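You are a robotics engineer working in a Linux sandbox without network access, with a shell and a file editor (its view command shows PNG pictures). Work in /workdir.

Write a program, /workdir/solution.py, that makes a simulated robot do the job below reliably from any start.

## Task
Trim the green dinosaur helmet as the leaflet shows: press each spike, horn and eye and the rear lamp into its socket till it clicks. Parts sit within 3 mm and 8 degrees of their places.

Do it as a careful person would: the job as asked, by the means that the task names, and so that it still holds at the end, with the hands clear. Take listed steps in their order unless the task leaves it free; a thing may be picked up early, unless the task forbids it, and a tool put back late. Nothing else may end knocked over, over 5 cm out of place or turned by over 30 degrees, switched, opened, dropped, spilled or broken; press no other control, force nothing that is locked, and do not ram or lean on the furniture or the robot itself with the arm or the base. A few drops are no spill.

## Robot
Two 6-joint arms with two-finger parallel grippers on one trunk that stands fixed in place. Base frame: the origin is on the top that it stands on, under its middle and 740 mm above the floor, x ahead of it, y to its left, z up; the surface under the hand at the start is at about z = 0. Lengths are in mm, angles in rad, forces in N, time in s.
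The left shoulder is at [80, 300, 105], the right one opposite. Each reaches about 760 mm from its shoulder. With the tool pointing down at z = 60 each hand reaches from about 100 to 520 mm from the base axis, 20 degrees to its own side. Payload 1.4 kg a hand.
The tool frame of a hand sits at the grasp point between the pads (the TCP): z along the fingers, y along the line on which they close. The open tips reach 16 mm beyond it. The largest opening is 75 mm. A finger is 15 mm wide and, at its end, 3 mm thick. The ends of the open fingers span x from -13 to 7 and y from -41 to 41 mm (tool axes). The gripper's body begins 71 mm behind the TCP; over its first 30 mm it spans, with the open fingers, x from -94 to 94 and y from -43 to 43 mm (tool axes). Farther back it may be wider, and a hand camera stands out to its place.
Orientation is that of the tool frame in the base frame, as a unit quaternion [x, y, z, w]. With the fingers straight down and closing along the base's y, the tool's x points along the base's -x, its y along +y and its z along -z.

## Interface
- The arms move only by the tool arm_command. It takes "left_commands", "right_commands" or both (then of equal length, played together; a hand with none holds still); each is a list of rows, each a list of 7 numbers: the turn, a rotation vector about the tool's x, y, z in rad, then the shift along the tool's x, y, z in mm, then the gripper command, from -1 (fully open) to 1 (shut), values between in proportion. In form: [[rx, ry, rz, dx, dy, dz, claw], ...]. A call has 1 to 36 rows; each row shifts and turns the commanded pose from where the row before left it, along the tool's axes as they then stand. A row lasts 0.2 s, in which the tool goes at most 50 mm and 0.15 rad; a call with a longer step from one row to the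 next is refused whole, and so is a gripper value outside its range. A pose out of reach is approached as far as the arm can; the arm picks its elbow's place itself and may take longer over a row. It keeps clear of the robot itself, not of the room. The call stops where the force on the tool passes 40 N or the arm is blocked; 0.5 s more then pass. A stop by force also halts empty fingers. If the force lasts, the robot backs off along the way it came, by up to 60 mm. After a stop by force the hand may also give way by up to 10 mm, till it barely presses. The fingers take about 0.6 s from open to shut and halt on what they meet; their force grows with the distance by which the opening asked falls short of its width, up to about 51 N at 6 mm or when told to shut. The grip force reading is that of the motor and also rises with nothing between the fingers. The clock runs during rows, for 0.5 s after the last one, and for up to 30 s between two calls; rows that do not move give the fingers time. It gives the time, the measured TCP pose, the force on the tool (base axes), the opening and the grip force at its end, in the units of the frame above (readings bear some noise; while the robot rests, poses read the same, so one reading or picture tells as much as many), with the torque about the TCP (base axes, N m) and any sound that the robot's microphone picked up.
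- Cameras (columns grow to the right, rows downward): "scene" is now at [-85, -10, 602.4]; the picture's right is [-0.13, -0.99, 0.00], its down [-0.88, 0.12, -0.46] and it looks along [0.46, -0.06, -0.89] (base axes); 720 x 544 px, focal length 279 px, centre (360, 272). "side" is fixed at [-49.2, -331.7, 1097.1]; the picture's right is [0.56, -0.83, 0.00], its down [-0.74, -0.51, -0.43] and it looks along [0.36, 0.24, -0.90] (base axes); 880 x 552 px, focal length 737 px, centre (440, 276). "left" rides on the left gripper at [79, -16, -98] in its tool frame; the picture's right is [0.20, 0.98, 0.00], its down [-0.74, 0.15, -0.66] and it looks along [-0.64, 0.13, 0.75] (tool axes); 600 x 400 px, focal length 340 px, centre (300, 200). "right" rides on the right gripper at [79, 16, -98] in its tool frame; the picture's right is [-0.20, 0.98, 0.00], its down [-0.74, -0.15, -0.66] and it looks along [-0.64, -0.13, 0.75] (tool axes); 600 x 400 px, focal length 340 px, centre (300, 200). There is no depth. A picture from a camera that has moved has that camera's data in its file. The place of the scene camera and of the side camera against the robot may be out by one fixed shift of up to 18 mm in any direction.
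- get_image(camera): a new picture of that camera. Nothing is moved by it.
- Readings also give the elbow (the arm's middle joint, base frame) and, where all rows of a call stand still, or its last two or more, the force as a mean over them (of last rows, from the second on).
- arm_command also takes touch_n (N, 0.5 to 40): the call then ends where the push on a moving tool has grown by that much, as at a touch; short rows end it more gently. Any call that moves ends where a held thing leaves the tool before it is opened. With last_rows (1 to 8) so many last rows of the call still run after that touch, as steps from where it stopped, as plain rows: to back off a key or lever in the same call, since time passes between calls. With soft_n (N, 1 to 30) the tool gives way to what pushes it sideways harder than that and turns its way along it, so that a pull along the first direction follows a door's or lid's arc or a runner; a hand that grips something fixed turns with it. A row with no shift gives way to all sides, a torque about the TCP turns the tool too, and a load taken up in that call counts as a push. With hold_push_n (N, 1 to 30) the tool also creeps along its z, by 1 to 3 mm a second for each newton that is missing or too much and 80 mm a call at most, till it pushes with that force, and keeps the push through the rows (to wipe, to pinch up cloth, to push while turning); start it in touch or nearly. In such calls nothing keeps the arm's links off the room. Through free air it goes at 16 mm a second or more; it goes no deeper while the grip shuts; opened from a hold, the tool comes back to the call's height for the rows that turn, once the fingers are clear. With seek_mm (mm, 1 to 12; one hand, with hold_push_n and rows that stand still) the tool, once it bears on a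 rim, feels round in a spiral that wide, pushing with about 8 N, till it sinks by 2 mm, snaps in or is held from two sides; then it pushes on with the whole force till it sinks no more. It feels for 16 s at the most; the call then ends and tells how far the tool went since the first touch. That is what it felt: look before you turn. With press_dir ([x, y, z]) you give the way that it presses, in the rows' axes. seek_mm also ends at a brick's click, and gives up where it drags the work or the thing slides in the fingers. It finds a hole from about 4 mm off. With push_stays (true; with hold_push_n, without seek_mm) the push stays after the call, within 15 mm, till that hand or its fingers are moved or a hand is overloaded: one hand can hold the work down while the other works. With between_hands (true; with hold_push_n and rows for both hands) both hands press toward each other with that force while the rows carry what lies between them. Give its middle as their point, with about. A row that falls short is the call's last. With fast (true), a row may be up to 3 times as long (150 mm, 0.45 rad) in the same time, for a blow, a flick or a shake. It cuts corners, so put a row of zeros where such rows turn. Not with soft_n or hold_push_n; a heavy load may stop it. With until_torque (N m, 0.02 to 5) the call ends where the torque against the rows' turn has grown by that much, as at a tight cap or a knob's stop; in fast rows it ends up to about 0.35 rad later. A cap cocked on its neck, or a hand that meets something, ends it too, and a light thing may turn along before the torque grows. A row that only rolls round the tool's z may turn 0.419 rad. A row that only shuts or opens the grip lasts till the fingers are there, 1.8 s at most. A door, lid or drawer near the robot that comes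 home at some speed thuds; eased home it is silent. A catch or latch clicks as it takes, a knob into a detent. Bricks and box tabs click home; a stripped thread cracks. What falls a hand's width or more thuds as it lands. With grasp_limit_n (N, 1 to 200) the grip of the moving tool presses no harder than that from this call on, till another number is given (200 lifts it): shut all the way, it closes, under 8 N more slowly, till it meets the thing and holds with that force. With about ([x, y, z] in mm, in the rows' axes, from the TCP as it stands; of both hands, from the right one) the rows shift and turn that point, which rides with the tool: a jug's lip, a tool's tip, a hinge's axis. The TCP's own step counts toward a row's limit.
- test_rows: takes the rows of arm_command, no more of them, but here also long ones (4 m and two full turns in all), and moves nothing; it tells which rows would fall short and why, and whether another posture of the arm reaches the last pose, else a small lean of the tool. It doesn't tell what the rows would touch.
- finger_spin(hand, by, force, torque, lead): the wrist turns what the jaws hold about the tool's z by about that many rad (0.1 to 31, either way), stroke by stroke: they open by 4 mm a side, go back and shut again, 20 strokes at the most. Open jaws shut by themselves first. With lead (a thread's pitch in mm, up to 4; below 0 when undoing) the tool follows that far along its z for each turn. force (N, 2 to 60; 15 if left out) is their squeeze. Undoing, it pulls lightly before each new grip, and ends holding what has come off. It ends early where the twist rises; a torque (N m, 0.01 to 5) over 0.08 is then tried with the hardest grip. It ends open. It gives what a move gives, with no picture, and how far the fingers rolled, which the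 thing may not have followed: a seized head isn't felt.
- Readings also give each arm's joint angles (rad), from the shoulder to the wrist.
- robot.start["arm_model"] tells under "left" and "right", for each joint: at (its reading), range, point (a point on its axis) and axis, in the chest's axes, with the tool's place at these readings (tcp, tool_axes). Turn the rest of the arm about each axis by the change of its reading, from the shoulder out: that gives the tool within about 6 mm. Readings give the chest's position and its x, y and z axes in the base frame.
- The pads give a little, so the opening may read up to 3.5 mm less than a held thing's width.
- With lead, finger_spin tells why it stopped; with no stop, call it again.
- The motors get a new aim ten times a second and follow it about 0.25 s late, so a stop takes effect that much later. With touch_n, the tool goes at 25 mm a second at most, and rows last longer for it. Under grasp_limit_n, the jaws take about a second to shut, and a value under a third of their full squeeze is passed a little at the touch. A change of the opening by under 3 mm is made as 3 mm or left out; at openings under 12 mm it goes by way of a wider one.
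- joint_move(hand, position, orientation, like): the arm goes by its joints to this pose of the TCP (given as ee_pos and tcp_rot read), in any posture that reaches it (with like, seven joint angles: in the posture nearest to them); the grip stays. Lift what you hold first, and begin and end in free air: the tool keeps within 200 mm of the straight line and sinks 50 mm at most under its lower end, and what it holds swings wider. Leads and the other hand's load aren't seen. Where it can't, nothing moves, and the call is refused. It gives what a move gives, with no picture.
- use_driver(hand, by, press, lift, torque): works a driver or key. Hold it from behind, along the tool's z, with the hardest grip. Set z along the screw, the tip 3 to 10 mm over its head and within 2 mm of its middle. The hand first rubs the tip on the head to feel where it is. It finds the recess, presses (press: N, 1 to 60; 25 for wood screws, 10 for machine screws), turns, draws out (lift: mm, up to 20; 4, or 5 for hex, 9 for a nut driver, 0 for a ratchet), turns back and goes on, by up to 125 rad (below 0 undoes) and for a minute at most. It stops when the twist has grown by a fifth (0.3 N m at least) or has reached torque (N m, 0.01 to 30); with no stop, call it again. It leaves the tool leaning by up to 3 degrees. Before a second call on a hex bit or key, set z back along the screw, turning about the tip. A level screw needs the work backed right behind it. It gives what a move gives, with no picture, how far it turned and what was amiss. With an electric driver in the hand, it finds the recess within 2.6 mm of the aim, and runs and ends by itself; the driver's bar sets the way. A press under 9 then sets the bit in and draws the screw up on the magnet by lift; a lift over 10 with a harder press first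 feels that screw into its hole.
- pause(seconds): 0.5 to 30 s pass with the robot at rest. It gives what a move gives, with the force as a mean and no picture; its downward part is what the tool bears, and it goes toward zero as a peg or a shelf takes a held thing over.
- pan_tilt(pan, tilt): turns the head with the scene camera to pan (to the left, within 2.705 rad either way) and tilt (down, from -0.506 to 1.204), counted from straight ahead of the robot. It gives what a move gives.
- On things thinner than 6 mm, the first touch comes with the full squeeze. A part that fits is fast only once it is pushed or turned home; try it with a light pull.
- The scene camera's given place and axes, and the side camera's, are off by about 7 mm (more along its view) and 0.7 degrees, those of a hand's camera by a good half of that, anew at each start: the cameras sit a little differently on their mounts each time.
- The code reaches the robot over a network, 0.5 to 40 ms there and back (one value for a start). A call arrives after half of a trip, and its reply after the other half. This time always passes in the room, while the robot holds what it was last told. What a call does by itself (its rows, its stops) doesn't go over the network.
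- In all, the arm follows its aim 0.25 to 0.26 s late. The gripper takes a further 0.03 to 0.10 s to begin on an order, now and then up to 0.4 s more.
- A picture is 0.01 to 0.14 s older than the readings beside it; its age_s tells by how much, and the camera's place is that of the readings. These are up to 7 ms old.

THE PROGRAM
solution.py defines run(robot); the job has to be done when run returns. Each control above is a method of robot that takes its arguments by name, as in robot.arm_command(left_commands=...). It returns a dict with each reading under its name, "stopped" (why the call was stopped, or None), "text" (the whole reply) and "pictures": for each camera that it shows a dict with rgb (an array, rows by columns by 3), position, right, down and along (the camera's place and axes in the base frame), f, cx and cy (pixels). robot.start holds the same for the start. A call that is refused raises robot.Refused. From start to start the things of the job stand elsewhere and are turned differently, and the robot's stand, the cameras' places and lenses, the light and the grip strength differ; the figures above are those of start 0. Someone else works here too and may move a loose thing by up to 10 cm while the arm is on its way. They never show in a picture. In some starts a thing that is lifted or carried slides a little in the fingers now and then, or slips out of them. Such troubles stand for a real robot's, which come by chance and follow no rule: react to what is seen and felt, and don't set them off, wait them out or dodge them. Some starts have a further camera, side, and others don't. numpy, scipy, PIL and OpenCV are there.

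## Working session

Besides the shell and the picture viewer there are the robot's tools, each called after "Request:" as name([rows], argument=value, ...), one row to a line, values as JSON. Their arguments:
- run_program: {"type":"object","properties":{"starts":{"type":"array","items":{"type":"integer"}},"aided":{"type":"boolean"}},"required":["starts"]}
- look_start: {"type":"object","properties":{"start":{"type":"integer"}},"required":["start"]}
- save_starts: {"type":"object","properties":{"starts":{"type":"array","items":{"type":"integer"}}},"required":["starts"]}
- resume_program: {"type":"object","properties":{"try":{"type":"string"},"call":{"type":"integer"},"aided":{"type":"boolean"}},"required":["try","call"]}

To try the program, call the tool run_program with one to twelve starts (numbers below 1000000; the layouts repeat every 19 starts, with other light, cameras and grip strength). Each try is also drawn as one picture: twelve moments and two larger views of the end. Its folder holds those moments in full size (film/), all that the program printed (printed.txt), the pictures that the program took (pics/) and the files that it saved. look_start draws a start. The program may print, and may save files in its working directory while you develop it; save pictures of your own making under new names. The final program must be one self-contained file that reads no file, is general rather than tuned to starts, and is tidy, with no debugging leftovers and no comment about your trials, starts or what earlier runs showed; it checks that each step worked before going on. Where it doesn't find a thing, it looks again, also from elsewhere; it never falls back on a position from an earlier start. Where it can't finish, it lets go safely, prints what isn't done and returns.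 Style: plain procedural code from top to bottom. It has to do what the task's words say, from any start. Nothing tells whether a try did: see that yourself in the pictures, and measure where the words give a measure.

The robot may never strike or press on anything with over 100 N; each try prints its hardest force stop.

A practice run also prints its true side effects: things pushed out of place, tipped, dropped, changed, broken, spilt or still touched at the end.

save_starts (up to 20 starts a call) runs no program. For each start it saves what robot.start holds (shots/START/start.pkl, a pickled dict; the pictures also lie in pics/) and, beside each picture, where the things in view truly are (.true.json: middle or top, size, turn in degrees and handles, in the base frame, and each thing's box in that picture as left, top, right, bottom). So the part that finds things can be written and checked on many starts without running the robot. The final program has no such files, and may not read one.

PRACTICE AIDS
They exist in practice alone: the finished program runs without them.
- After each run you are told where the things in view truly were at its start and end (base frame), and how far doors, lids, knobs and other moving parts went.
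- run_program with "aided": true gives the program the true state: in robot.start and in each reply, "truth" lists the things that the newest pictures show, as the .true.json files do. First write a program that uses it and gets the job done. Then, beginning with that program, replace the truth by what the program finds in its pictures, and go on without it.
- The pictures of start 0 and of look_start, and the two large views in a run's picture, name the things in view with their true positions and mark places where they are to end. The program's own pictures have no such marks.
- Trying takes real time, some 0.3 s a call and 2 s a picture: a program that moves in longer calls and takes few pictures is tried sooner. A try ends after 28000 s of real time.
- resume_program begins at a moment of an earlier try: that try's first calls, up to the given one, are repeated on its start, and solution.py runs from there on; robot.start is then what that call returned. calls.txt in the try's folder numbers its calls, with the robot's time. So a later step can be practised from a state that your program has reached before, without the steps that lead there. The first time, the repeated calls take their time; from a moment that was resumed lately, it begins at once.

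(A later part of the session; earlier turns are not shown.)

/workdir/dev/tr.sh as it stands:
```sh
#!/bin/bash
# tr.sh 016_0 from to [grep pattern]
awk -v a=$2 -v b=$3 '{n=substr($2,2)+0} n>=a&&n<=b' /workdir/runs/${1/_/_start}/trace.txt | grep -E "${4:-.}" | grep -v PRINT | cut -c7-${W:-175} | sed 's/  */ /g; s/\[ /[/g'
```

```bash
cd /workdir; cat src/s6_views.py src/s91_parts.py; cat dev/trace.py
```

```text
# ---------------------------------------------------------------- pictures

def camera_mount(side, errors):
    right, down, along = [(0.2035 * side, 0.979, 0), (-0.738, 0.1535 * side, -0.657), (-0.6435, 0.134 * side, 0.754)]
    return nudged(frame((78.6, -16.3 * side, -98.0), along, right), errors[..., 6:12])


def camera_pose(side, q, errors):
    chain = Record(side=side, base=calibrated_base(side, errors))
    return forward(chain, q + joint_errors(side, q, errors))[0] @ camera_mount(side, errors)


def hidden(eye, points, obstacles, margin=0.0, short=3.0, beyond=False):
    """Which points an obstacle hides from the eye (or, with beyond, also backs)."""
    blocked = np.zeros(len(points), bool)
    eye = np.broadcast_to(eye, points.shape)
    for thing in obstacles:
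        local = inv(thing.T)
        start, end = apply(local, eye), apply(local, points)
        for piece in solids(thing.shape):
            middle = (piece.points.min(0) + piece.points.max(0)) / 2
            near = norm(np.cross(middle - start, unit(end - start))) < norm(piece.points - middle).max() + margin
            if near.any():
                slope = (end - start)[near] @ piece.normals.T + 1e-9
                cross = (piece.reach + margin - start[near] @ piece.normals.T) / slope
                enter, leave = np.where(slope < 0, cross, 0).max(1), np.where(slope > 0, cross, 9).min(1)
                blocked[near] |= enter < np.minimum(leave, 9 if beyond else 1 - short / norm(end - start)[near])
    return blocked


def hidden_share(eyes, points, obstacles):
    """For each eye, the share of the points that it can't see."""
    rays = np.repeat(eyes, len(points), 0), np.tile(points, (len(eyes), 1))
    return hidden(*rays, obstacles).reshape(len(eyes), -1).mean(1)


def best_eye(arm, target, eyes, costs, obstacles, room, roll=None):
    """Tool pose that puts the hand's camera at the cheapest eye for which there is room; its cost."""
    over_fingers = rot(EX, -0.17 - 25 / norm(eyes - target).mean())
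    rolls = pose(rot(EZ, np.arange(20) * np.pi / 10) @ over_fingers) @ inv(camera_mount(arm.side, arm.errors))
    tools = frame(eyes, target - eyes, (1, 0.3, 0.01))[:, None] @ rolls
    q = inverse(arm, tools)
    effort = norm((q - true_joints(arm)) * JOINT_LEVERS) / 1200 if roll is None else 0.4 * abs(q[..., 5] - roll)
    usable = (joint_margin(arm, q) > 0.08) & (q[..., 2] > 0.55) & (eyes[:, None, 2] > 60)
    costs = np.where(usable, costs[:, None] + effort, np.inf).ravel()
    order = np.argsort(costs)[:np.isfinite(costs).sum()]
    for first in range(0, len(order), 150):
        batch = order[first:first + 150]
        free = batch[arm_clearance(arm, q.reshape(-1, 6)[batch], tool_balls(arm), obstacles, room + 1) > room]
        if len(free):
            return tools.reshape(-1, 4, 4)[free[0]], costs[free[0]]
    return None, np.inf


def viewpoint(cell, arm, target, direction, distance, room=25.0, subject=None, roll=None):
    """Tool pose from which the hand's camera has a free sight of the target from about that direction; its cost."""
    obstacles = obstacles_for(cell, arm)
    directions = unit(unit(direction) + cell.random.normal(0, 1, (160, 3)) * np.linspace(0, 0.6, 160)[:, None])
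    eyes = target + distance * cell.random.uniform(0.9, 1.15, (160, 1)) * directions
    rim = np.r_[[(0, 0, 0)], 14 * np.eye(3), -14 * np.eye(3)[:2]]
    blocked = hidden_share(eyes, target + rim, [thing for thing in obstacles if thing is not subject])
    return best_eye(arm, target, eyes, 2.5 * norm(directions - unit(direction)) + 4 * blocked, obstacles, room, roll)


def arm_in_sight(arm, q):
    """The hand and the rest of an arm as they block a camera's sight."""
    return body(hand_shape(arm.opening), forward(arm, q)[0]), body(arm_body(arm, q, 0.0).shape[1:], np.eye(4))


def new_view(picture, C, cov, blockers, parts=()):
    """A picture with its camera's pose, how unsure that is, and what may hide things: (body, margin) and parts."""
    return Record(rgb=picture['rgb'], f=picture['f'], C=C, cov=cov, blockers=blockers, parts=parts,
                  centre=np.array([picture['cx'], picture['cy']]) - 0.5, layers={}, shaded=False)


def covered(view, points, but=None, by_parts=True):
    """Which points something other than that thing hides."""
    blocked = ~in_picture(view, project(view, points))
    for other, margin in view.blockers + [(part, 0.5) for part in view.parts if by_parts and part.T is not None]:
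        if other is not but and not blocked.all():
            blocked[~blocked] = hidden(view.C[:3, 3], points[~blocked], [other], margin, 0.5 if margin > 0 else 4.0)
    return blocked


def footprint(view, thing):
    """The pixels that a thing covers."""
    mask = np.zeros(view.rgb.shape[:2], np.uint8)
    for piece in solids(thing.shape):
        ends = apply(thing.T, piece.edges.reshape(-1, 3)).reshape(-1, 2, 3)
        points = np.linspace(ends[:, 0], ends[:, 1], 9).reshape(-1, 3)
        points = points[apply(inv(view.C), points)[:, 2] > 40]
        if len(points):
            cv2.fillConvexPoly(mask, cv2.convexHull(np.int32(project(view, points))), 1)
    return mask


def project(view, points):
    local = apply(inv(view.C), points)
    return local[..., :2] / np.maximum(local[..., 2:], 1.0) * view.f + view.centre


def in_picture(view, pixels, border=3):
    return ((pixels > border) & (pixels < np.array(view.rgb.shape[1::-1]) - 1 - border)).all(-1)


def on_level(view, pixels, z):
    """Where the rays through the pixels come down to that height."""
    rays = np.insert((np.asarray(pixels) - view.centre) / view.f, 2, 1.0, axis=-1) @ view.C[:3, :3].T
    return view.C[:3, 3] + rays * (z - view.C[2, 3]) / np.minimum(rays[..., 2:], -1e-3)


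def sample(image, pixels):
    places = pixels.reshape(-1, pixels.shape[-2], 2).astype(np.float32)
    values = cv2.remap(image, places, None, cv2.INTER_LINEAR, borderMode=cv2.BORDER_REPLICATE)
    return values.reshape(pixels.shape[:-1] + image.shape[2:])


# ---------------------------------------------------------------- finding the parts

RESTING_SPREAD = spread((0.035, 0.035, 0.14), (3.5, 3.5, 0.8))


def floor_under(cell, place):
    """Height of what a thing at that place would rest on."""
    for thing in cell.trays + [cell.jig]:
        reach = thing.shape[0].points.max(0)
        if (abs(apply(inv(thing.T), place)[:2]) < reach[:2]).all():
            return reach[2]
    return 0.0


def attitudes(cell, kind, view, pixel):
    """For each way in which a part of that kind may rest where the picture shows it, its poses."""
    groups = []
    for R in kind.rests:
        upright = abs(R[2, 2]) > 0.99
        yaws = [0.0] * 2 if upright and kind.round else np.arange(10 if upright else 20) * np.pi / 10
        height = resting(kind, R, np.zeros(3))[2] @ (0, 0, 0.4 * kind.height, 1)
        floor = floor_under(cell, on_level(view, pixel, height + 9))
        place = on_level(view, pixel, floor + height) - height * EZ
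        groups.append([resting(kind, rot(EZ, yaw) @ R, place) for yaw in yaws])
    place = on_level(view, pixel, TRAY_TOP + 0.4 * kind.height)
    for hole in np.vstack([apply(tray.T, TRAY_HOLES) for tray in cell.trays]):
        if norm((hole - place)[:2]) < 20:
            groups.append([pose(rot(EZ, yaw), hole) for yaw in np.arange(1 if kind.round else 10) * np.pi / 10])
    return groups


def weigh(cell, guess, views):
    """Fit a guess to several pictures in turn; its score tells how well it explains them."""
    scores, counts = [0.0], [1e-6]
    for view in views:
        found = fit(view, guess, cell.random, 200)
        if found.count > 15:
            miss = step_between(guess.T, found.T)
            surprise = miss @ np.linalg.solve(joint_spread(view, guess.T, guess.cov), miss)
            if found.score > 0.3:
                adopt(view, guess, found, camera=False)
            scores.append(found.score - 0.004 * surprise)
            counts.append(found.count)
    guess.score = np.average(scores, weights=counts)
    return guess


def merit(guess):
    """Above zero where a guess fits well enough; a horn's outline is the easiest to find by chance."""
    return guess.score - (0.66 if guess.kind is HORN else 0.5)


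def first_guess(cell, kind, view, T, part):
    guess, cov = body(kind.shape, T, RESTING_SPREAD, kind=kind, stands_for=part), spread((0.02, 0.02, 0.14), (5, 5, 0.8))
    found, guess.score = coarse_fit(view, guess, T, joint_spread(view, T, cov), cell.random, 100)
    guess.T = pose(rot(EZ, step_between(T, found)[2]) @ T[:3, :3], on_level(view, project(view, found[:3, 3]), T[2, 3]))
    return guess


def examine(cell, kinds, views, pixel, part=None):
    """The best guess for what shows at that pixel of the first view."""
    guesses = []
    for kind in kinds:
        for poses in attitudes(cell, kind, views[0], pixel):
            group = sorted((first_guess(cell, kind, views[0], T, part) for T in poses), key=lambda guess: -guess.score)
            guesses += [weigh(cell, guess, views) for guess in group[:2 if kind.round else 3]]
    return max(guesses, key=merit)


def presence(cell, view, tint):
    """For each pixel, how much of a small part's area round it has the tint."""
    layer = tinted(view, tint) * (1 - cv2.dilate(footprint(view, cell.leaflet), window(view, 10)))
    if tint == 'pale':
        layer *= 1 - 0.75 * np.float32(cv2.dilate(footprint(view, cell.jig), window(view, 8)))
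    return cv2.blur(cv2.blur(layer, window(view, 13).shape), window(view, 13).shape)


def leads(cell, views, tint):
    """Places where a part of that tint may be, the likeliest first, each with the view and pixel that show it."""
    found, layers = [], [presence(cell, view, tint) for view in views]
    for view, layer in zip(views, layers):
        pixels = np.argwhere((layer > 0.15) & (layer == cv2.dilate(layer, window(view, 22))))[:, ::-1]
        pixels = pixels[np.unique(pixels // 12, axis=0, return_index=True)[1]]
        for pixel in pixels[~covered(view, on_level(view, pixels, 26.0), by_parts=False)]:
            place = on_level(view, pixel, 16 + floor_under(cell, on_level(view, pixel, 34.0)))
            if (place > TABLE_SPOTS[0] - 40)[:2].all() and (place < TABLE_SPOTS[-1] + 40)[:2].all():
                found.append(Record(view=view, pixel=pixel, place=place))
    if not found:
        return []
    places, votes, weights = np.array([lead.place for lead in found]), 0.0, 0.5
    for view, layer in zip(views, layers):
        weight = ~covered(view, places + 6 * EZ, by_parts=False) / np.maximum(norm(places - view.C[:3, 3]) / 400, 1) ** 2
        votes += weight * sample(cv2.dilate(layer, window(view, 12)), project(view, places))
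        weights += weight
    return [found[k] for k in np.argsort(-votes / weights) if votes[k] > 0.1 * weights[k]]


def lost_parts(cell, tint=None):
    return [part for part in cell.parts if part.T is None and tint in (None, part.kind.tint)]


def middle_of(part):
    return apply(part.T, (0, 0, 0.4 * part.kind.height))


def accounted_for(cell, lead):
    known = [part for part in cell.parts if part.T is not None]
    return hidden(lead.view.C[:3, 3], on_level(lead.view, lead.pixel[None], 0.0), known, 3.0)[0]


def spot_parts(cell, views, patience):
    """Follow up the leads in these views until no part is missing."""
    for tint in dict.fromkeys(part.kind.tint for part in lost_parts(cell)):
        kinds, tried, found = [kind for kind in KINDS if kind.tint == tint], [], leads(cell, views, tint)
        for lead in found:
            if not lost_parts(cell, tint) or len(tried) >= patience:
                break
            if any(norm(lead.place - place) < 16 for place in tried) or accounted_for(cell, lead):
                continue
            tried.append(lead.place)
            lead = min((other for other in found if norm(other.place - lead.place) < 12),
                       key=lambda other: norm(other.place - other.view.C[:3, 3]))
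            others = [view for view in views if view is not lead.view and not covered(view, lead.place[None] + 6 * EZ)[0]]
            others.sort(key=lambda view: norm(lead.place - view.C[:3, 3]))
            guess = examine(cell, kinds, [lead.view] + others[:2], lead.pixel)
            apart = all(norm(middle_of(guess) - middle_of(part)) > 14 for part in cell.parts if part.T is not None)
            for part in [part for part in lost_parts(cell) if part.kind is guess.kind][:1]:
                if merit(guess) > 0 and apart:
                    part.T, part.cov, part.checked = guess.T, guess.cov, False
            for view in [lead.view] + others[:2]:
                view.layers.clear()


def look_at(cell, target, direction, distance):
    """A picture of that place from about that direction, by the arm on its side unless that has a poor view."""
    first = cell.arms[int(target[1] < cell.helmet.T[1, 3] / 2)]
    for limit, arm in itertools.product((2.6, np.inf), (first, other_arm(cell, first))):
        park(cell, other_arm(cell, arm))
        goal, cost = viewpoint(cell, arm, target, direction, distance, 18.0 if distance < 250 else 60.0)
        if cost < limit:
            travel(cell, arm, goal, opening=60.0)
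            return look(cell, arm)
    raise Setback('a place is out of sight of both hands')


def search(cell, wanted, views=(), near=None):
    """Look over the table, always where the most is left unseen, until the wanted parts are found."""
    spots = TABLE_SPOTS[::3] + 24 * EZ
    reach = np.min([norm(spots - arm.base[:3, 3]) for arm in cell.arms], 0)
    unseen = (clearance(spots[:, None], 0.0, cell.fixtures) > 2) * np.clip((640 - reach) / 100, 0, 1)
    if near is not None:
        unseen *= 1 + 15 * np.exp(-(norm(spots[:, :2] - near[:2]) / 120) ** 2)
    around, fresh = norm(spots[:, None] - spots) < 110, []
    for _ in range(24):
        if all(part.T is not None for part in wanted):
            return
        for view in views:
            unseen *= np.where(covered(view, spots - 10 * EZ) | (norm(spots - view.C[:3, 3]) > 480), 1.0, 0.3)
        best = np.argmax((around @ unseen) * (unseen > 0))
        unseen[around[best]] *= 0.6
        try:
            views = [look_at(cell, spots[best], EZ + cell.random.normal(0, 0.2, 3), 290.0)]
        except Setback:
            views = []
            continue
        fresh = fresh[-5:] + views
        spot_parts(cell, fresh, 4)


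def inspect(cell, part):
    """Make sure of a part's attitude from two close views; if it isn't there, it is lost."""
    target, turn = middle_of(part), cell.random.uniform(0, 2 * np.pi)
    views = [look_at(cell, target, rot(EZ, turn) @ direction, 205.0) for direction in ((0.25, 0, 1), (-0.6, 0.6, 1))]
    kinds = [kind for kind in KINDS if kind.tint == part.kind.tint]
    unmoved = weigh(cell, body(part.shape, part.T, RESTING_SPREAD, kind=part.kind, stands_for=part), views)
    guess = max(examine(cell, kinds, views, project(views[0], target), part), unmoved, key=merit)
    if merit(guess) < -0.03 or guess.kind is not part.kind:
        lose(part)
        spot_parts(cell, views, 3)
        raise Setback(f'the {part.kind.name} is not where it was')
    part.T, part.cov, part.checked = guess.T, guess.cov, True
    for other in cell.parts:
        if other is not part and other.T is not None and other.socket is None and norm(middle_of(other) - target) < 80:
            other.cov = RESTING_SPREAD
            weigh(cell, other, views)


def lose(part):
    part.T, part.last_place, part.checked = None, part.T[:3, 3], False


def survey(cell):
    """Calibrate the arms and find the fixtures, the trays' holes and all parts."""
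    raise_arms(cell)
    find_fixtures(cell)
    views = [view_of(cell, shot) for shot in study_cell(cell)]
    refit_leaflet(cell, views)
    spot_parts(cell, views, 14)
    for tray in cell.trays:
        find_holes(cell, tray, views)
    search(cell, cell.parts, views)


import pickle, time, sys, traceback, os
np.set_printoptions(precision=1, suppress=True, linewidth=220, floatmode='fixed')
G_ = globals(); TR = Record(now=0.0, n=0, sends=[], cell=None, truth={}, t0=time.time(), last=None, fit=None, calls=0)
os.makedirs('ov', exist_ok=True); LOG = open('trace.txt', 'w')
def log(*a): print(f'{TR.now:5.0f} #{TR.calls}', *a, file=LOG, flush=True)
class Spy:
    def __init__(s, r): s.r = r; s.Refused = r.Refused; s.start = r.start
    def __getattr__(s, n):
        def f(**k):
            r = getattr(s.r, n)(**k); TR.calls += 1
            if 'time' in r: TR.now = r['time']; TR.last = r
            if r.get('truth'): TR.truth = r['truth']
            if 'heard' in r.get('text', ''): log('HEARD', [l for l in r['text'].split('\n') if 'heard' in l])
            if r.get('stopped'): log('STOP', r['stopped'])
            return r
        return f
def wrap(name):
    def deco(fn):
        old = G_[name]; G_[name] = lambda *a, **k: fn(old, *a, **k)
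    return deco
def overlay(view, things, tag):
    im = np.ascontiguousarray(view.rgb).copy()
    for th, T in things:
        for u in project(view, outline(view, th, T, 4.0)[0]):
            cv2.circle(im, tuple((u * 16).astype(int)), 12, (0, 255, 255) if th.shape[0].paint in ('purple', 'black') else (255, 0, 255), -1, cv2.LINE_AA, 4)
    TR.n += 1; cv2.imwrite(f'ov/{TR.n:03d}_{tag}.jpg', im[:, :, ::-1], [1, 90]); return f'ov{TR.n}'
def dstep(s): return f'{np.degrees(s[:3])}{s[3:]}'
def snap(cell, name):
    keep = cell.robot, [a.sights for a in cell.arms], [k.grips for k in KINDS]; cell.robot = None
    for k in KINDS: k.grips = None
    try: pickle.dump(cell, open(name + '.pkl', 'wb'))
    finally:
        cell.robot = keep[0]
        for k, g in zip(KINDS, keep[2]): k.grips = g
@wrap('fit')
def _(old, *a, **k):
    TR.fit = old(*a, **k); return TR.fit
@wrap('send')
def _(old, cell, arm, aims, **k):
    q0, a0 = arm.q, arm.aim
    try: old(cell, arm, aims, **k)
    finally: TR.sends.append((TR.calls, arm.name, sys._getframe(3).f_code.co_name, sys._getframe(2).f_code.co_name, q0, a0, np.array(aims), arm.q, TR.last[arm.name + '_contact_force'], TR.last[arm.name + '_moment']))
@wrap('survey')
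def _(old, cell):
    TR.cell = cell; old(cell); snap(cell, 'survey'); log('SURVEY', [p.kind.name for p in lost_parts(cell)], [len(t.holes) for t in cell.trays])
@wrap('look_at')
def _(old, cell, target, d, dist):
    v = old(cell, target, d, dist)
    if dist > 250: log('search', target)
    return v
@wrap('inspect')
def _(old, cell, part, *a):
    T = part.T; old(cell, part, *a); log('inspect', part.kind.name, part.T[:3, 3], f'tilt {np.degrees(np.arccos(min(part.T[2, 2], 1))):.0f}', 'moved', (part.T - T)[:3, 3])
@wrap('examine')
def _(old, cell, kinds, views, pixel, part=None):
    g = old(cell, kinds, views, pixel, part); log(' examine', g.kind.name, f'{g.score:.2f}', g.T[:3, 3], overlay(views[0], [(g, g.T)], 'exam')); return g
@wrap('anchor')
def _(old, cell, arm, view, thing, least):
    T0, P0 = view.hand.T, thing.T; ok = old(cell, arm, view, thing, least); f = TR.fit
    if f.count: log(' anchor', thing.shape[0].paint, f'{f.score:.2f}/{f.count}', 'hand', dstep(step_between(T0, view.hand.T)), 'thing', dstep(step_between(P0, thing.T)) if hasattr(thing, 'kind') else '', overlay(view, [(thing, thing.T)], 'part') if hasattr(thing, 'kind') or not ok else '')
    if f.count: view.anchored = thing
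    return ok
@wrap('see_held')
def _(old, cell, arm, view):
    H = arm.in_hand
    try: old(cell, arm, view)
    finally: log(' held', f'{TR.fit.score:.2f}/{TR.fit.count} w{arm.opening:.1f}', 'change', dstep(step_between(H, arm.in_hand)), 'vs plan', dstep(step_between(inv(arm.held.kind.grips.T[arm.grip]), arm.in_hand)), overlay(view, [(t, t.T) for t in [arm.held] + ([view.anchored] if hasattr(view, 'anchored') else [])], 'held'))
def desc(p):
    g, st = p.part.kind.grips, p.station
    return f"{p.part.kind.name} {p.arm.name} w{g.width[p.grip]:.0f} p{np.degrees(g.pitch[p.grip]):.0f} c{g.cost[p.grip]:.1f} ->{'S' if st.socket else 'H' if st.holder else 'T'} {p.cost:.1f} {p.goal[:3, 3]}"
@wrap('pick')
def _(old, cell, plan):
    snap(cell, f'c{TR.calls}'); log('PICK', desc(plan)); old(cell, plan)
@wrap('deliver')
def _(old, cell, plan):
    snap(cell, f'c{TR.calls}'); log('DELIVER', desc(plan)); old(cell, plan)
@wrap('settle')
def _(old, cell, arm, goal):
    n = TR.calls; m = old(cell, arm, goal); TR.settled = goal; log(f'  settle {TR.calls - n} {m:.1f}'); return m
@wrap('see_landing')
def _(old, cell, arm, holder, goal, watched):
    r = peg_end(arm, goal); a = apply(inv(goal) @ TR.settled @ arm.in_hand, -PEG * EZ); l = old(cell, arm, holder, goal, watched)
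    log('  TAP' if TR.tapped is not TR.settled else '  more', 'from', a, 'read', r, 'seen', l, 'W' if TR.confirmed else '-'); TR.tapped = TR.settled; return l
TR.tapped = None
@wrap('watch_pose')
def _(old, cell, arm, goal):
    w, c = old(cell, arm, goal); log('  watch', f'{c:.1f}'); return w, c
@wrap('see_peg')
def _(old, cell, arm, holder, watched, doubt=1.0):
    ad, ft = G_['adopt'], G_['fit']; got = []
    def fit_(view, thing, *a):
        f = ft(view, thing, *a)
        if thing is arm.held and a[-1] == 700: got.append((view, thing.T, f))
        return f
    G_['fit'] = fit_
    try: TR.confirmed = old(cell, arm, holder, watched, doubt)
    finally: G_['fit'] = ft
    for view, T, f in got: log(' second', f'{f.score:.2f}/{f.count}', dstep(step_between(T, f.T)), overlay(view, [(arm.held, f.T), (holder, holder.T)], 'second'))
    return TR.confirmed
@wrap('press')
def _(old, cell, arm, up, depth, force):
    if cell.clicked: return
    T = tool_pose(arm)
    try: old(cell, arm, up, depth, force)
    finally:
        F = np.array(TR.last[arm.name + '_contact_force']); d = step_between(T, tool_pose(arm))
        log('  push', f'F {F @ up:.1f} side {norm(F - up * (F @ up)):.1f} depth {d[3:] @ up:.1f} side {norm(np.cross(d[3:], up)):.1f} turn {np.degrees(norm(d[:3])):.1f} w{arm.opening:.1f}', 'CLICK' if cell.clicked else '')
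@wrap('set_down')
def _(old, cell, arm):
    log('SETDOWN'); old(cell, arm)
_Setback_init = Setback.__init__
def _init(s, *a): Exception.__init__(s, *a); log('SETBACK', *a)
Setback.__init__ = _init
def print(*a, file=None, **k):
    import builtins
    if file is None: log('PRINT', *a)
    else: builtins.print(*a, file=file, **k)
_run = run
def run(robot):
    import builtins
    try: _run(Spy(robot))
    except Exception: log(traceback.format_exc()); builtins.print(traceback.format_exc().split('\n')[-2])
    finally:
        pickle.dump(TR.sends, open('sends.pkl', 'wb'))
        builtins.print('real', round(time.time() - TR.t0), 'sim', round(TR.now), 'clicked', sum(p.socket is not None for p in TR.cell.parts))
```

```bash
cd /workdir; W=150 dev/tr.sh 018_22 200 262
```

```text
#208 examine medium spike 0.77 [132.7 -232.7 6.2] ov67
#208 inspect medium spike [132.7 -232.7 6.2] tilt 91 moved [-1.7 -0.9 -0.0]
#208 PICK medium spike right w44 p100 c2.0 ->T 11.4 [160.0 150.8 6.0]
#210 anchor blue 0.51/51 hand [0.2 -0.6 -0.4][0.9 1.7 2.7] thing 
#210 anchor orange 0.78/82 hand [0.0 0.1 0.1][-0.5 0.4 0.6] thing [0.4 -1.6 -0.1][2.8 -0.0 0.0] ov68
#211 SETBACK the right arm was stopped: a row was out of reach
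#220 examine medium spike 0.75 [130.9 -230.7 6.1] ov69
#220 inspect medium spike [130.9 -230.7 6.1] tilt 90 moved [-4.6 2.0 -0.1]
#220 PICK medium spike right w44 p270 c2.0 ->T 12.2 [160.0 150.8 6.0]
#222 SETBACK the right arm was stopped: a row was out of reach
#222 PICK medium spike left w29 p-60 c3.4 ->T 12.8 [480.0 149.2 6.0]
#228 anchor blue 0.36/58 hand [0.0 0.0 0.0][0.0 0.0 0.0] thing ov70
#228 anchor orange 0.75/78 hand [0.3 0.1 -0.2][-1.1 2.8 -1.3] thing [0.2 -0.8 0.3][0.7 -2.5 0.1] ov71
#230 anchor blue 0.41/43 hand [0.0 0.0 0.0][0.0 0.0 0.0] thing ov72
#230 anchor orange 0.73/83 hand [-0.1 0.0 0.0][0.4 0.1 1.4] thing [0.0 0.0 -0.0][-0.2 -0.2 -0.1] ov73
#231 SETBACK the left arm was stopped: a row was out of reach
#240 SETBACK something holds the right arm back
#242 STOP stopped in row 3 (right hand): the held thing left the tool; the commanded pose is now the measured one
#242 SETBACK the right arm was stopped: stopped in row 3 (right hand): the held thing left the tool; the commanded pose is now the measured one
#244 SETBACK the right arm was stopped: a row was out of reach
#246 SETBACK the right arm was stopped: a row was out of reach
#251 examine medium spike 0.64 [133.2 -233.9 5.7] ov74
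#251 inspect medium spike [133.1 -233.9 5.7] tilt 90 moved [1.7 -0.4 -0.4]
#251 PICK medium spike left w29 p-60 c4.3 ->T 15.1 [485.4 150.7 6.0]
#256 SETBACK something holds the left arm back
#256 PICK medium spike left w29 p-55 c4.3 ->T 13.5 [485.4 150.7 6.0]
#260 anchor blue 0.02/57 hand [0.0 0.0 0.0][0.0 0.0 0.0] thing ov75
#260 anchor orange 0.27/81 hand [0.0 0.0 0.0][0.0 0.0 0.0] thing [0.0 0.0 0.0][0.0 0.0 0.0] ov76
#260 SETBACK the medium spike is not where it was
```

```bash
cd /workdir; cat src/s2_shapes.py; ls runs/018_start22 runs/018_start22/film
```

```text
# ---------------------------------------------------------------- shapes
# A shape is a list of convex pieces. A flat piece (a mark) is only seen; a solid one also stands in the way.

AROUND = unit(np.delete(grid(*[(-1, 0, 1)] * 3), 13, 0))


def solid(points, paint=None):
    hull = ConvexHull(points)
    a, b, c = hull.points[hull.simplices].transpose(1, 0, 2)
    normals = hull.equations[np.argsort(-norm(np.cross(b - a, c - a))), :3]
    normals = np.r_[normals, AROUND]
    normals = normals[np.unique(np.round(normals * 3.4), axis=0, return_index=True)[1]]
    face, corner = np.nonzero(hull.neighbors > np.arange(len(a))[:, None])
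    ends = hull.simplices[face[:, None], (corner[:, None] + (1, 2)) % 3]
    points = hull.points[hull.vertices]
    return Record(points=points, paint=paint, facing=None, normals=normals, reach=(points @ normals.T).max(0),
                  edges=hull.points[ends], faces=hull.equations[np.c_[face, hull.neighbors[face, corner]]])


def mark(points, facing, paint):
    return Record(points=points, paint=paint, facing=facing, edges=np.stack([points, np.roll(points, 1, 0)], 1))


def flat(T, outline):
    return apply(T, stack((outline, 0)))


def rounded(half_x, half_y, radius):
    """Outline of a rectangle with round corners."""
    rim = circle(16) @ rot(EZ, np.pi / 16)[:2, :2]
    return np.sign(rim) * (half_x - radius, half_y - radius) + rim * radius * 1.02


def stack(*layers):
    """Corners of a body from its outlines at several heights."""
    return np.vstack([np.c_[outline, np.full(len(outline), z)] for outline, z in layers])


def turned(*profile):
    return stack(*[(circle(24) * radius, z) for radius, z in profile])


def box(low, high):
    return grid(*zip(low, high))


def solids(shape):
    return [piece for piece in shape if piece.facing is None]


def corners(shape):
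    return np.vstack([piece.points for piece in solids(shape)])


def body(shape, T, cov=None, **more):
    return Record(shape=shape, T=T, cov=cov, **more)


# A part's origin is the middle of its foot, its peg points along -z and x is to lie along the crest.
PEG, SEAT = 11.0, 1.0


def tab(paint):
    return solid(stack((rounded(5.0, 1.8, 0.01), 0), (rounded(5.0, 1.8, 0.01), 1 - PEG),
                       (rounded(4.4, 1.2, 0.01), -PEG)), paint)


def peg(paint):
    return solid(turned((2.85, 0), (2.85, 1 - PEG), (2.2, -PEG)), paint)


def slab(half_x, half_y, bottom, top, bevel, paint):
    wide, narrow = rounded(half_x, half_y, 3.1), rounded(half_x - bevel, half_y - bevel, 2.1)
    return solid(stack((narrow, bottom), (wide, bottom + bevel), (wide, top - bevel), (narrow, top)), paint)


FIRM, FAIR, ROUGH = 0, 1, 2


def pinch(turn, width, across, along, grade=FIRM, tilt=0.0, middle=(0, 0, 0)):
    """Two opposite faces: how they are turned about the peg, their distance and the points where pads may bear.

    A firm pinch presses a part home, a fair one sets it into a tray and a rough one only lays it down elsewhere.
    """
    return Record(T=pose(rot(EY, tilt) @ rot(EZ, turn), middle), width=width, face=grid(across, along), grade=grade)


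def part_kind(name, tint, height, shape, rests, lying, pinches, is_round=False):
    """Rests are the attitudes in which a part may be found, lying those in which it may be put down."""
    points = corners(shape)
    endwise = pinch(np.pi / 2, height + PEG, (-1, 1), (-1, 1), ROUGH, np.pi / 2, (0, 0, (height - PEG) / 2))
    return Record(name=name, tint=tint, height=height, shape=shape, rests=rests, lying=lying, round=is_round,
                  pinches=pinches + [endwise], probes=np.unique(points[(points @ AROUND.T).argmax(0)], axis=0),
                  grips=None)


def spike_kind(name, paint, shoulder, height):
    def profile(inset):
        sides = grid((inset - 13.5, 13.5 - inset), (inset, shoulder))
        return np.r_[sides, circle(12)[:7] * (4.0 - inset) + (0, height - 4.0)]

    blade = stack((profile(0.7), -6.0), (profile(0), -5.3), (profile(0), 5.3), (profile(0.7), 6.0))[:, [0, 2, 1]]
    slant = np.arctan2(13.5, height - 4 - shoulder) - np.arcsin(4 / np.hypot(13.5, height - 4 - shoulder))
    faces = pinch(0.0, 12.0, np.arange(-12, 13, 2), np.arange(1, height, 2))
    faces.face = faces.face[abs(faces.face[:, 0]) < 12.6 - (faces.face[:, 1] - shoulder) * np.tan(slant)]
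    pinches = [faces, pinch(np.pi / 2, 27.0, np.arange(-5, 6, 2), np.arange(1.5, shoulder, 2), FAIR)]
    for side in (1, -1):
        normal, corner = np.array([side * np.cos(slant), 0, np.sin(slant)]), -13.2 * side * EX
        width = normal @ ((13.5 * side, 0, shoulder) - corner)
        pinches.append(pinch(np.pi / 2, width, np.arange(-5, 6, 2), (-1, 1, 3), ROUGH, -side * slant,
                             corner + normal * width / 2))
    rests = [rot(EX, np.pi / 2), rot(EY, np.pi / 2 + slant), rot(EY, np.pi / 2)]
    return part_kind(name, paint, height, [solid(blade, paint), tab(paint)], rests, rests[:1], pinches)


def horn_kind():
    cone = turned((9.4, 0), (9.45, 15.4), (8.56, 20), (6.64, 28), (3.94, 35.5), (2.7, 38))
    rests = [rot(EY, np.radians(tilt)) for tilt in (0, 68, 90, 102)]
    return part_kind('horn', 'pale', 38.0, [solid(cone, 'cream'), peg('cream')], rests, rests[2:3],
                     [pinch(0.0, 18.9, (-1, 1), np.arange(2, 16, 2))], is_round=True)


def eye_kind():
    ball = turned((13.25, 0), (13.4, 9), (13.04, 13), (11.22, 16.5), (8.0, 19.6))
    shape = [solid(ball, 'white'), peg('white'), mark(turned((7.05, 19.2)), EZ, 'black')]
    rests = [rot(EY, np.radians(tilt)) for tilt in (0, 47, 91, 99, 180)]
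    return part_kind('eye', 'pale', 19.6, shape, rests, rests[2:3],
                     [pinch(0.0, 26.7, (-1, 1), np.arange(2, 13, 2))], is_round=True)


def lamp_kind():
    shape = [slab(10.8, 20.6, 0, 8.7, 1.3, 'black'), slab(9.4, 19.1, 8.7, 17.2, 1.9, 'red'), tab('black')]
    rests = [np.eye(3), rot(EX, np.radians(28)), rot(EY, np.pi / 2), rot(EX, np.pi / 2), rot(EX, np.pi)]
    pinches = [pinch(turn, width - narrower, np.arange(-7, 8, 2), np.arange(low, low + 7, 2), grade)
               for turn, width in ((0.0, 41.2), (np.pi / 2, 21.6))
               for narrower, low, grade in ((0.0, 2, FIRM), (2.0, 9, ROUGH))]
    return part_kind('lamp', 'red', 17.2, shape, rests, rests[2:4], pinches)


TALL, MEDIUM = spike_kind('tall spike', 'purple', 16.5, 40.2), spike_kind('medium spike', 'orange', 12.7, 32.5)
SMALL, HORN, EYE, LAMP = spike_kind('small spike', 'yellow', 9.6, 25.5), horn_kind(), eye_kind(), lamp_kind()
KINDS = [TALL, MEDIUM, SMALL, HORN, EYE, LAMP]

# The helmet's origin is on the table under its middle; its teeth are at -x. The steps are in the leaflet's order.
SHELL_AXES, SHELL_MIDDLE = np.array([116.8, 94.8, 112.9]), np.array([0.0, 0.0, 26.9])
CREST = [pose(rot(EY, tilt), (x, 0, z)) for x, z, tilt in [
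    (-81.32, 109.86, -0.75), (-55.67, 127.61, -0.48), (-26.03, 138.2, -0.21), (5.54, 140.88, 0.04),
    (36.73, 135.44, 0.30), (65.26, 122.27, 0.57), (91.75, 99.3, 0.87)]]
STEPS = ([(TALL, CREST[2]), (TALL, CREST[3]), (MEDIUM, CREST[1]), (MEDIUM, CREST[4]),
          (SMALL, CREST[0]), (SMALL, CREST[5])]
         + [(HORN, frame((-35.35, 46.75 * side, 120.87), (-0.35, 0.69 * side, 1))) for side in (1, -1)]
         + [(EYE, frame((-84.21, 41.53 * side, 90.33), (-1.26, 0.91 * side, 1))) for side in (1, -1)]
         + [(LAMP, CREST[6])])
VENTS = [((22.34, 54.68, 115.35), (0.180, 0.652, 0.737), (-0.966, 0.258, 0.008), 23.38),
         ((71.01, 35.75, 105.17), (0.590, 0.430, 0.683), (0.598, -0.801, -0.013), 12.12),
         ((-20.56, 79.05, 83.79), (-0.152, 0.882, 0.445), (-0.985, -0.171, 0.002), 25.49),
         ((49.08, 73.89, 76.72), (0.371, 0.839, 0.398), (-0.916, 0.402, 0.006), 25.38)]


def helmet_shape():
    rings = [(np.cos(a) * circle(72) * SHELL_AXES[:2], np.sin(a) * SHELL_AXES[2])
             for a in np.radians(np.arange(5, 90, 5))]
    rim = circle(36) * (SHELL_AXES[:2] + 1.5)
    shape = [solid(stack(*rings) + SHELL_MIDDLE, 'green'), solid(stack((rim, 14), (rim, 40)))]
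    for kind, T in STEPS:
        shape.append(mark(flat(T, circle(16) * 4.13 if kind.round else rounded(6.37, 3.07, 0.5)), T[:3, 2], 'socket'))
    for (middle, normal, along, length), side in itertools.product(VENTS, (1, -1)):
        T = frame(*np.array([middle, normal, along]) * (1, side, 1))
        rays = flat(T, rounded(length, 4.94, 3.84)) - SHELL_MIDDLE
        rays = np.linspace(rays, np.roll(rays, -1, 0), 4, endpoint=False, axis=1).reshape(-1, 3)
        shape.append(mark(SHELL_MIDDLE + rays / norm(rays / (SHELL_AXES + 0.15))[:, None], T[:3, 2], 'vent'))
    return shape


HELMET = helmet_shape()
JIG = [solid(box((-137.8, -118.1, 0), (137.8, 118.1, 14.5)))]
JIG += [solid(turned((10, 0), (10, 36)) + (x, y, 0)) for x, y in grid((-89, 89), (-77, 77))]
TRAY_TOP, TRAY_HALF = 18.0, (69.8, 104.7)
TRAY_HOLES = grid((-37.5, 37.5), (-70, 0, 70), (TRAY_TOP,))
TRAY = [solid(box((-69.8, -104.7, 0), (69.8, 104.7, TRAY_TOP)), 'blue')]
LEAFLET_FACE, LEAFLET_HALF = pose(rot(EY, -1.095), (-28.5, 0, 133)), (149.5, 210.0)
LEAFLET = [solid(apply(LEAFLET_FACE, box((-149.5, -210, -3), (149.5, 210, 0))), 'paper'),
           solid([(x, y, z) for x, z in ((-85, 0), (45, 255), (97, 0)) for y in (-205, 205)])]
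ROBOT_STAND = [solid(turned((55, 0), (55, 90))), solid(np.r_[turned((30, 0)), turned((30, 560)) - (90, 0, 0)]),
               solid(turned((80, 520), (80, 680)) - (90, 0, 0))]
ROBOT_STAND += [solid(points + (60, 300 * side, 0)) for side in (1, -1)
                for points in (box((-40, -102, 0), (40, 102, 6)), turned((48, 0), (58, 135)))]
runs/018_start22:
c102.pkl
c135.pkl
c145.pkl
c167.pkl
c177.pkl
c208.pkl
c220.pkl
c222.pkl
c251.pkl
c256.pkl
c268.pkl
c282.pkl
c296.pkl
c305.pkl
c326.pkl
c339.pkl
c346.pkl
c372.pkl
c384.pkl
c391.pkl
c416.pkl
c426.pkl
c433.pkl
c455.pkl
c465.pkl
c472.pkl
c495.pkl
c505.pkl
c51.pkl
c512.pkl
c536.pkl
c545.pkl
c59.pkl
c90.pkl
calls.txt
film
film.png
ov
pics
printed.txt
sends.pkl
solution.py
survey.pkl
trace.txt

runs/018_start22/film:
00_0s.png
01_27s.png
02_77s.png
03_109s.png
04_200s.png
05_248s.png
06_405s.png
07_521s.png
08_758s.png
09_941s.png
10_1242s.png
11_1352s.png
```

View /workdir/runs/018_start22/film.png

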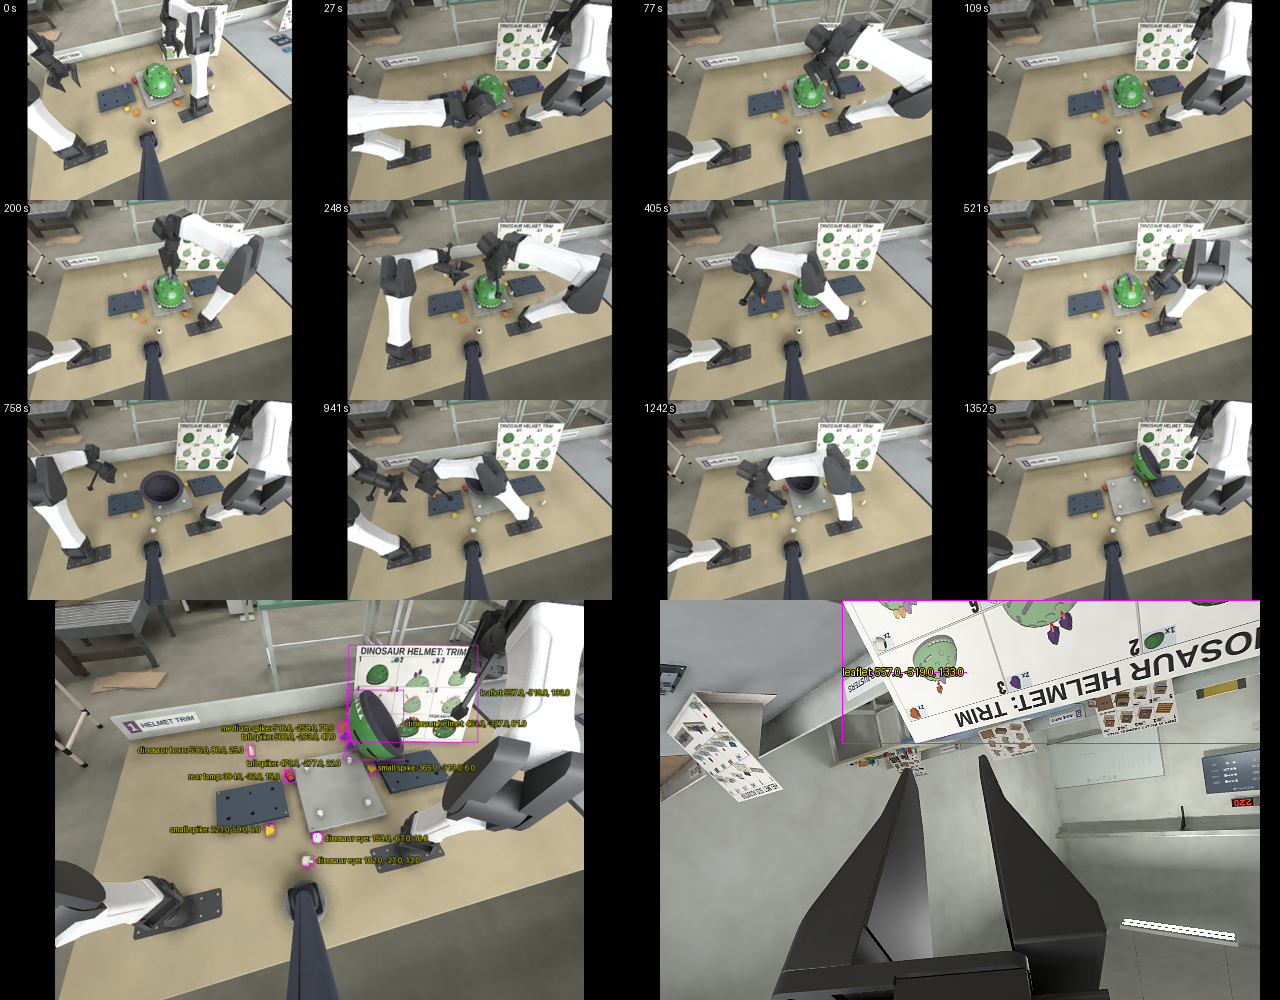

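```bash
cd /workdir; cat dev/sn.py; python dev/sn.py 018_22 208 246; sed -n 208,246p runs/018_start22/calls.txt | cut -c1-200
```

```text
# sn.py 016_5 from to : the sends between these calls
import sys,pickle,numpy as np
np.set_printoptions(precision=1,suppress=True,linewidth=200,floatmode='fixed')
S=pickle.load(open('/workdir/runs/'+sys.argv[1].replace('_','_start')+'/sends.pkl','rb'))
for n,a,f1,f2,q0,a0,aims,q,F,M in S:
    if int(sys.argv[2])<=n<=int(sys.argv[3]): print(n,a[0],f1,f2,len(aims),'q',np.degrees(q),'aim-q',np.degrees(aims[-1]-q),'F',np.array(F))
209 r travel follow 32 q [ 42.1 -38.5 140.1  76.0  99.7  95.8] aim-q [-0.5 -0.0  0.9 -1.2 -0.2 -0.1] F [-0.4 -0.6  0.1]
211 r glide follow 7 q [ 41.9 -39.1 143.6  72.4 100.2  95.4] aim-q [-1.0  1.3  6.2 -7.0  0.6 -1.0] F [-0.1 -0.3 -0.1]
213 r travel follow 8 q [ 41.2 -36.2 126.9  86.2 100.2  94.8] aim-q [ 0.1  0.1 -0.7  0.4  0.1  0.3] F [-0.1  0.0 -1.0]
214 r travel follow 13 q [-34.3 -19.4  86.1  53.4  89.7  -2.5] aim-q [-0.6  0.4 -0.6 -0.6 -0.3 -0.3] F [-0.5  0.7 -1.7]
215 r travel follow 14 q [ -0.0 -20.9 126.8  82.2  77.8  20.7] aim-q [ 0.3  0.3  0.6  0.2 -0.6  0.1] F [ 0.6 -1.2  0.2]
217 r travel follow 2 q [  0.4 -20.9 124.2  84.7  77.7  21.0] aim-q [-0.1 -0.4 -0.6  0.5 -0.5 -0.2] F [ 0.0  0.5 -0.9]
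218 r travel follow 14 q [-34.0 -18.9  86.9  52.8  90.2  -2.7] aim-q [-0.3  0.1 -0.8 -0.5  0.5 -0.3] F [-0.9  0.9 -1.0]
219 r travel follow 19 q [-21.9   0.7 130.5  80.1  61.1 -65.0] aim-q [ 0.0  0.5  0.3 -0.4 -0.4 -0.1] F [-0.1  1.1  1.2]
221 r travel follow 3 q [-21.7  -3.0 124.2  86.5  60.9 -65.0] aim-q [ 0.1 -0.7 -0.6  0.4 -0.2 -0.1] F [-0.3 -0.4 -1.7]
222 r travel follow 34 q [ 25.4 -39.7 140.8  74.2  90.3  78.9] aim-q [-0.0 -0.0  1.8 -1.8  0.3 -0.2] F [ 0.1 -0.7  1.0]
224 r travel follow 7 q [ 25.8 -36.7 124.3  86.5  90.4  78.7] aim-q [-0.1  0.1 -0.6  0.5  0.0 -0.1] F [-0.7 -0.4 -0.4]
225 r travel follow 13 q [-34.1 -19.4  86.6  53.1  89.4  -2.6] aim-q [-0.3  0.3 -0.6 -0.6  0.3 -0.2] F [ 0.6 -0.2 -1.3]
227 l travel follow 45 q [ 77.8  44.7  58.8  50.6  71.0 -36.3] aim-q [ 0.3 -1.0  1.2 -0.9 -0.3  0.3] F [-0.9 -1.7  1.0]
229 l glide follow 4 q [ 78.1  45.4  62.6  45.0  72.5 -35.1] aim-q [ 0.3  0.6  0.6 -0.4  0.2  0.4] F [ 0.9 -0.8  0.3]
231 l glide follow 3 q [ 78.1  45.7  62.8  44.5  72.5 -35.2] aim-q [ 0.3  1.0  2.5 -2.6  0.2  0.4] F [0.4 0.1 0.7]
233 l travel follow 5 q [ 78.0  45.7  55.0  52.8  72.4 -35.3] aim-q [ 0.1  0.3 -1.5  1.1 -0.1  0.2] F [-0.3 -0.1  0.5]
235 l travel follow 43 q [-34.6 -18.5  87.1  56.0  89.7  -2.0] aim-q [-0.1  0.2 -0.6  0.3  0.7  0.7] F [-0.5 -0.1 -1.1]
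236 r travel follow 16 q [-12.0 -14.3 130.1  82.1  77.3  47.6] aim-q [ 0.2  0.1  0.7 -0.4 -0.0  0.1] F [ 1.1 -0.9  0.9]
238 r travel follow 2 q [-12.0 -14.7 127.3  83.4  77.3  47.7] aim-q [ 0.2 -0.9 -0.2  2.2 -0.0  0.0] F [ 0.8 -0.1 -0.7]
239 r travel follow 16 q [-34.3 -19.8  86.6  53.3  89.9  -2.5] aim-q [ 0.0 -0.5 -0.4 -0.5  0.8 -0.3] F [ 0.0  0.8 -0.7]
240 r travel follow 19 q [ 90.0 -21.1 126.7  79.0 116.3  54.8] aim-q [-1.4  2.8  6.2 -2.0 -0.9  2.2] F [-13.0   5.9  31.8]
242 r travel follow 22 q [ 89.2 -19.9 121.8  80.5 114.4  42.8] aim-q [ -2.1   5.3  11.7 -10.6 -13.2 -74.0] F [-0.7 -0.6 -0.2]
244 r travel follow 33 q [106.5 -10.5 107.7  86.7 105.3 -47.5] aim-q [  3.9   4.6  21.2  -4.4  -2.1 -16.4] F [-0.2 -0.1  0.7]
246 r travel follow 9 q [106.0 -10.0 108.6  86.5 105.2 -47.2] aim-q [-11.6  16.7  11.9  -4.3  -3.6   5.1] F [0.1 0.1 1.1]
208 450.7 s get_image
209 479.1 s arm_command
210 479.1 s get_image
211 480.8 s arm_command
212 481.7 s joint_move
213 483.8 s arm_command
214 487.0 s arm_command
215 490.6 s arm_command
216 490.6 s get_image
217 491.7 s arm_command
218 495.1 s arm_command
219 499.7 s arm_command
220 499.8 s get_image
221 520.6 s arm_command
222 528.2 s arm_command
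223 546.1 s joint_move
224 548.0 s arm_command
225 551.2 s arm_command
226 559.0 s arm_command
227 561.3 s arm_command
228 561.4 s get_image
229 562.9 s arm_command
230 563.0 s get_image
231 564.2 s arm_command
232 564.9 s joint_move
233 566.5 s arm_command
234 574.3 s arm_command
235 576.2 s arm_command
236 580.1 s arm_command
237 580.1 s get_image
238 581.2 s arm_command
239 585.0 s arm_command
240 589.6 s arm_command
241 590.6 s joint_move
242 591.6 s arm_command
243 592.6 s joint_move
244 598.3 s arm_command
245 599.2 s joint_move
246 600.2 s arm_command
```

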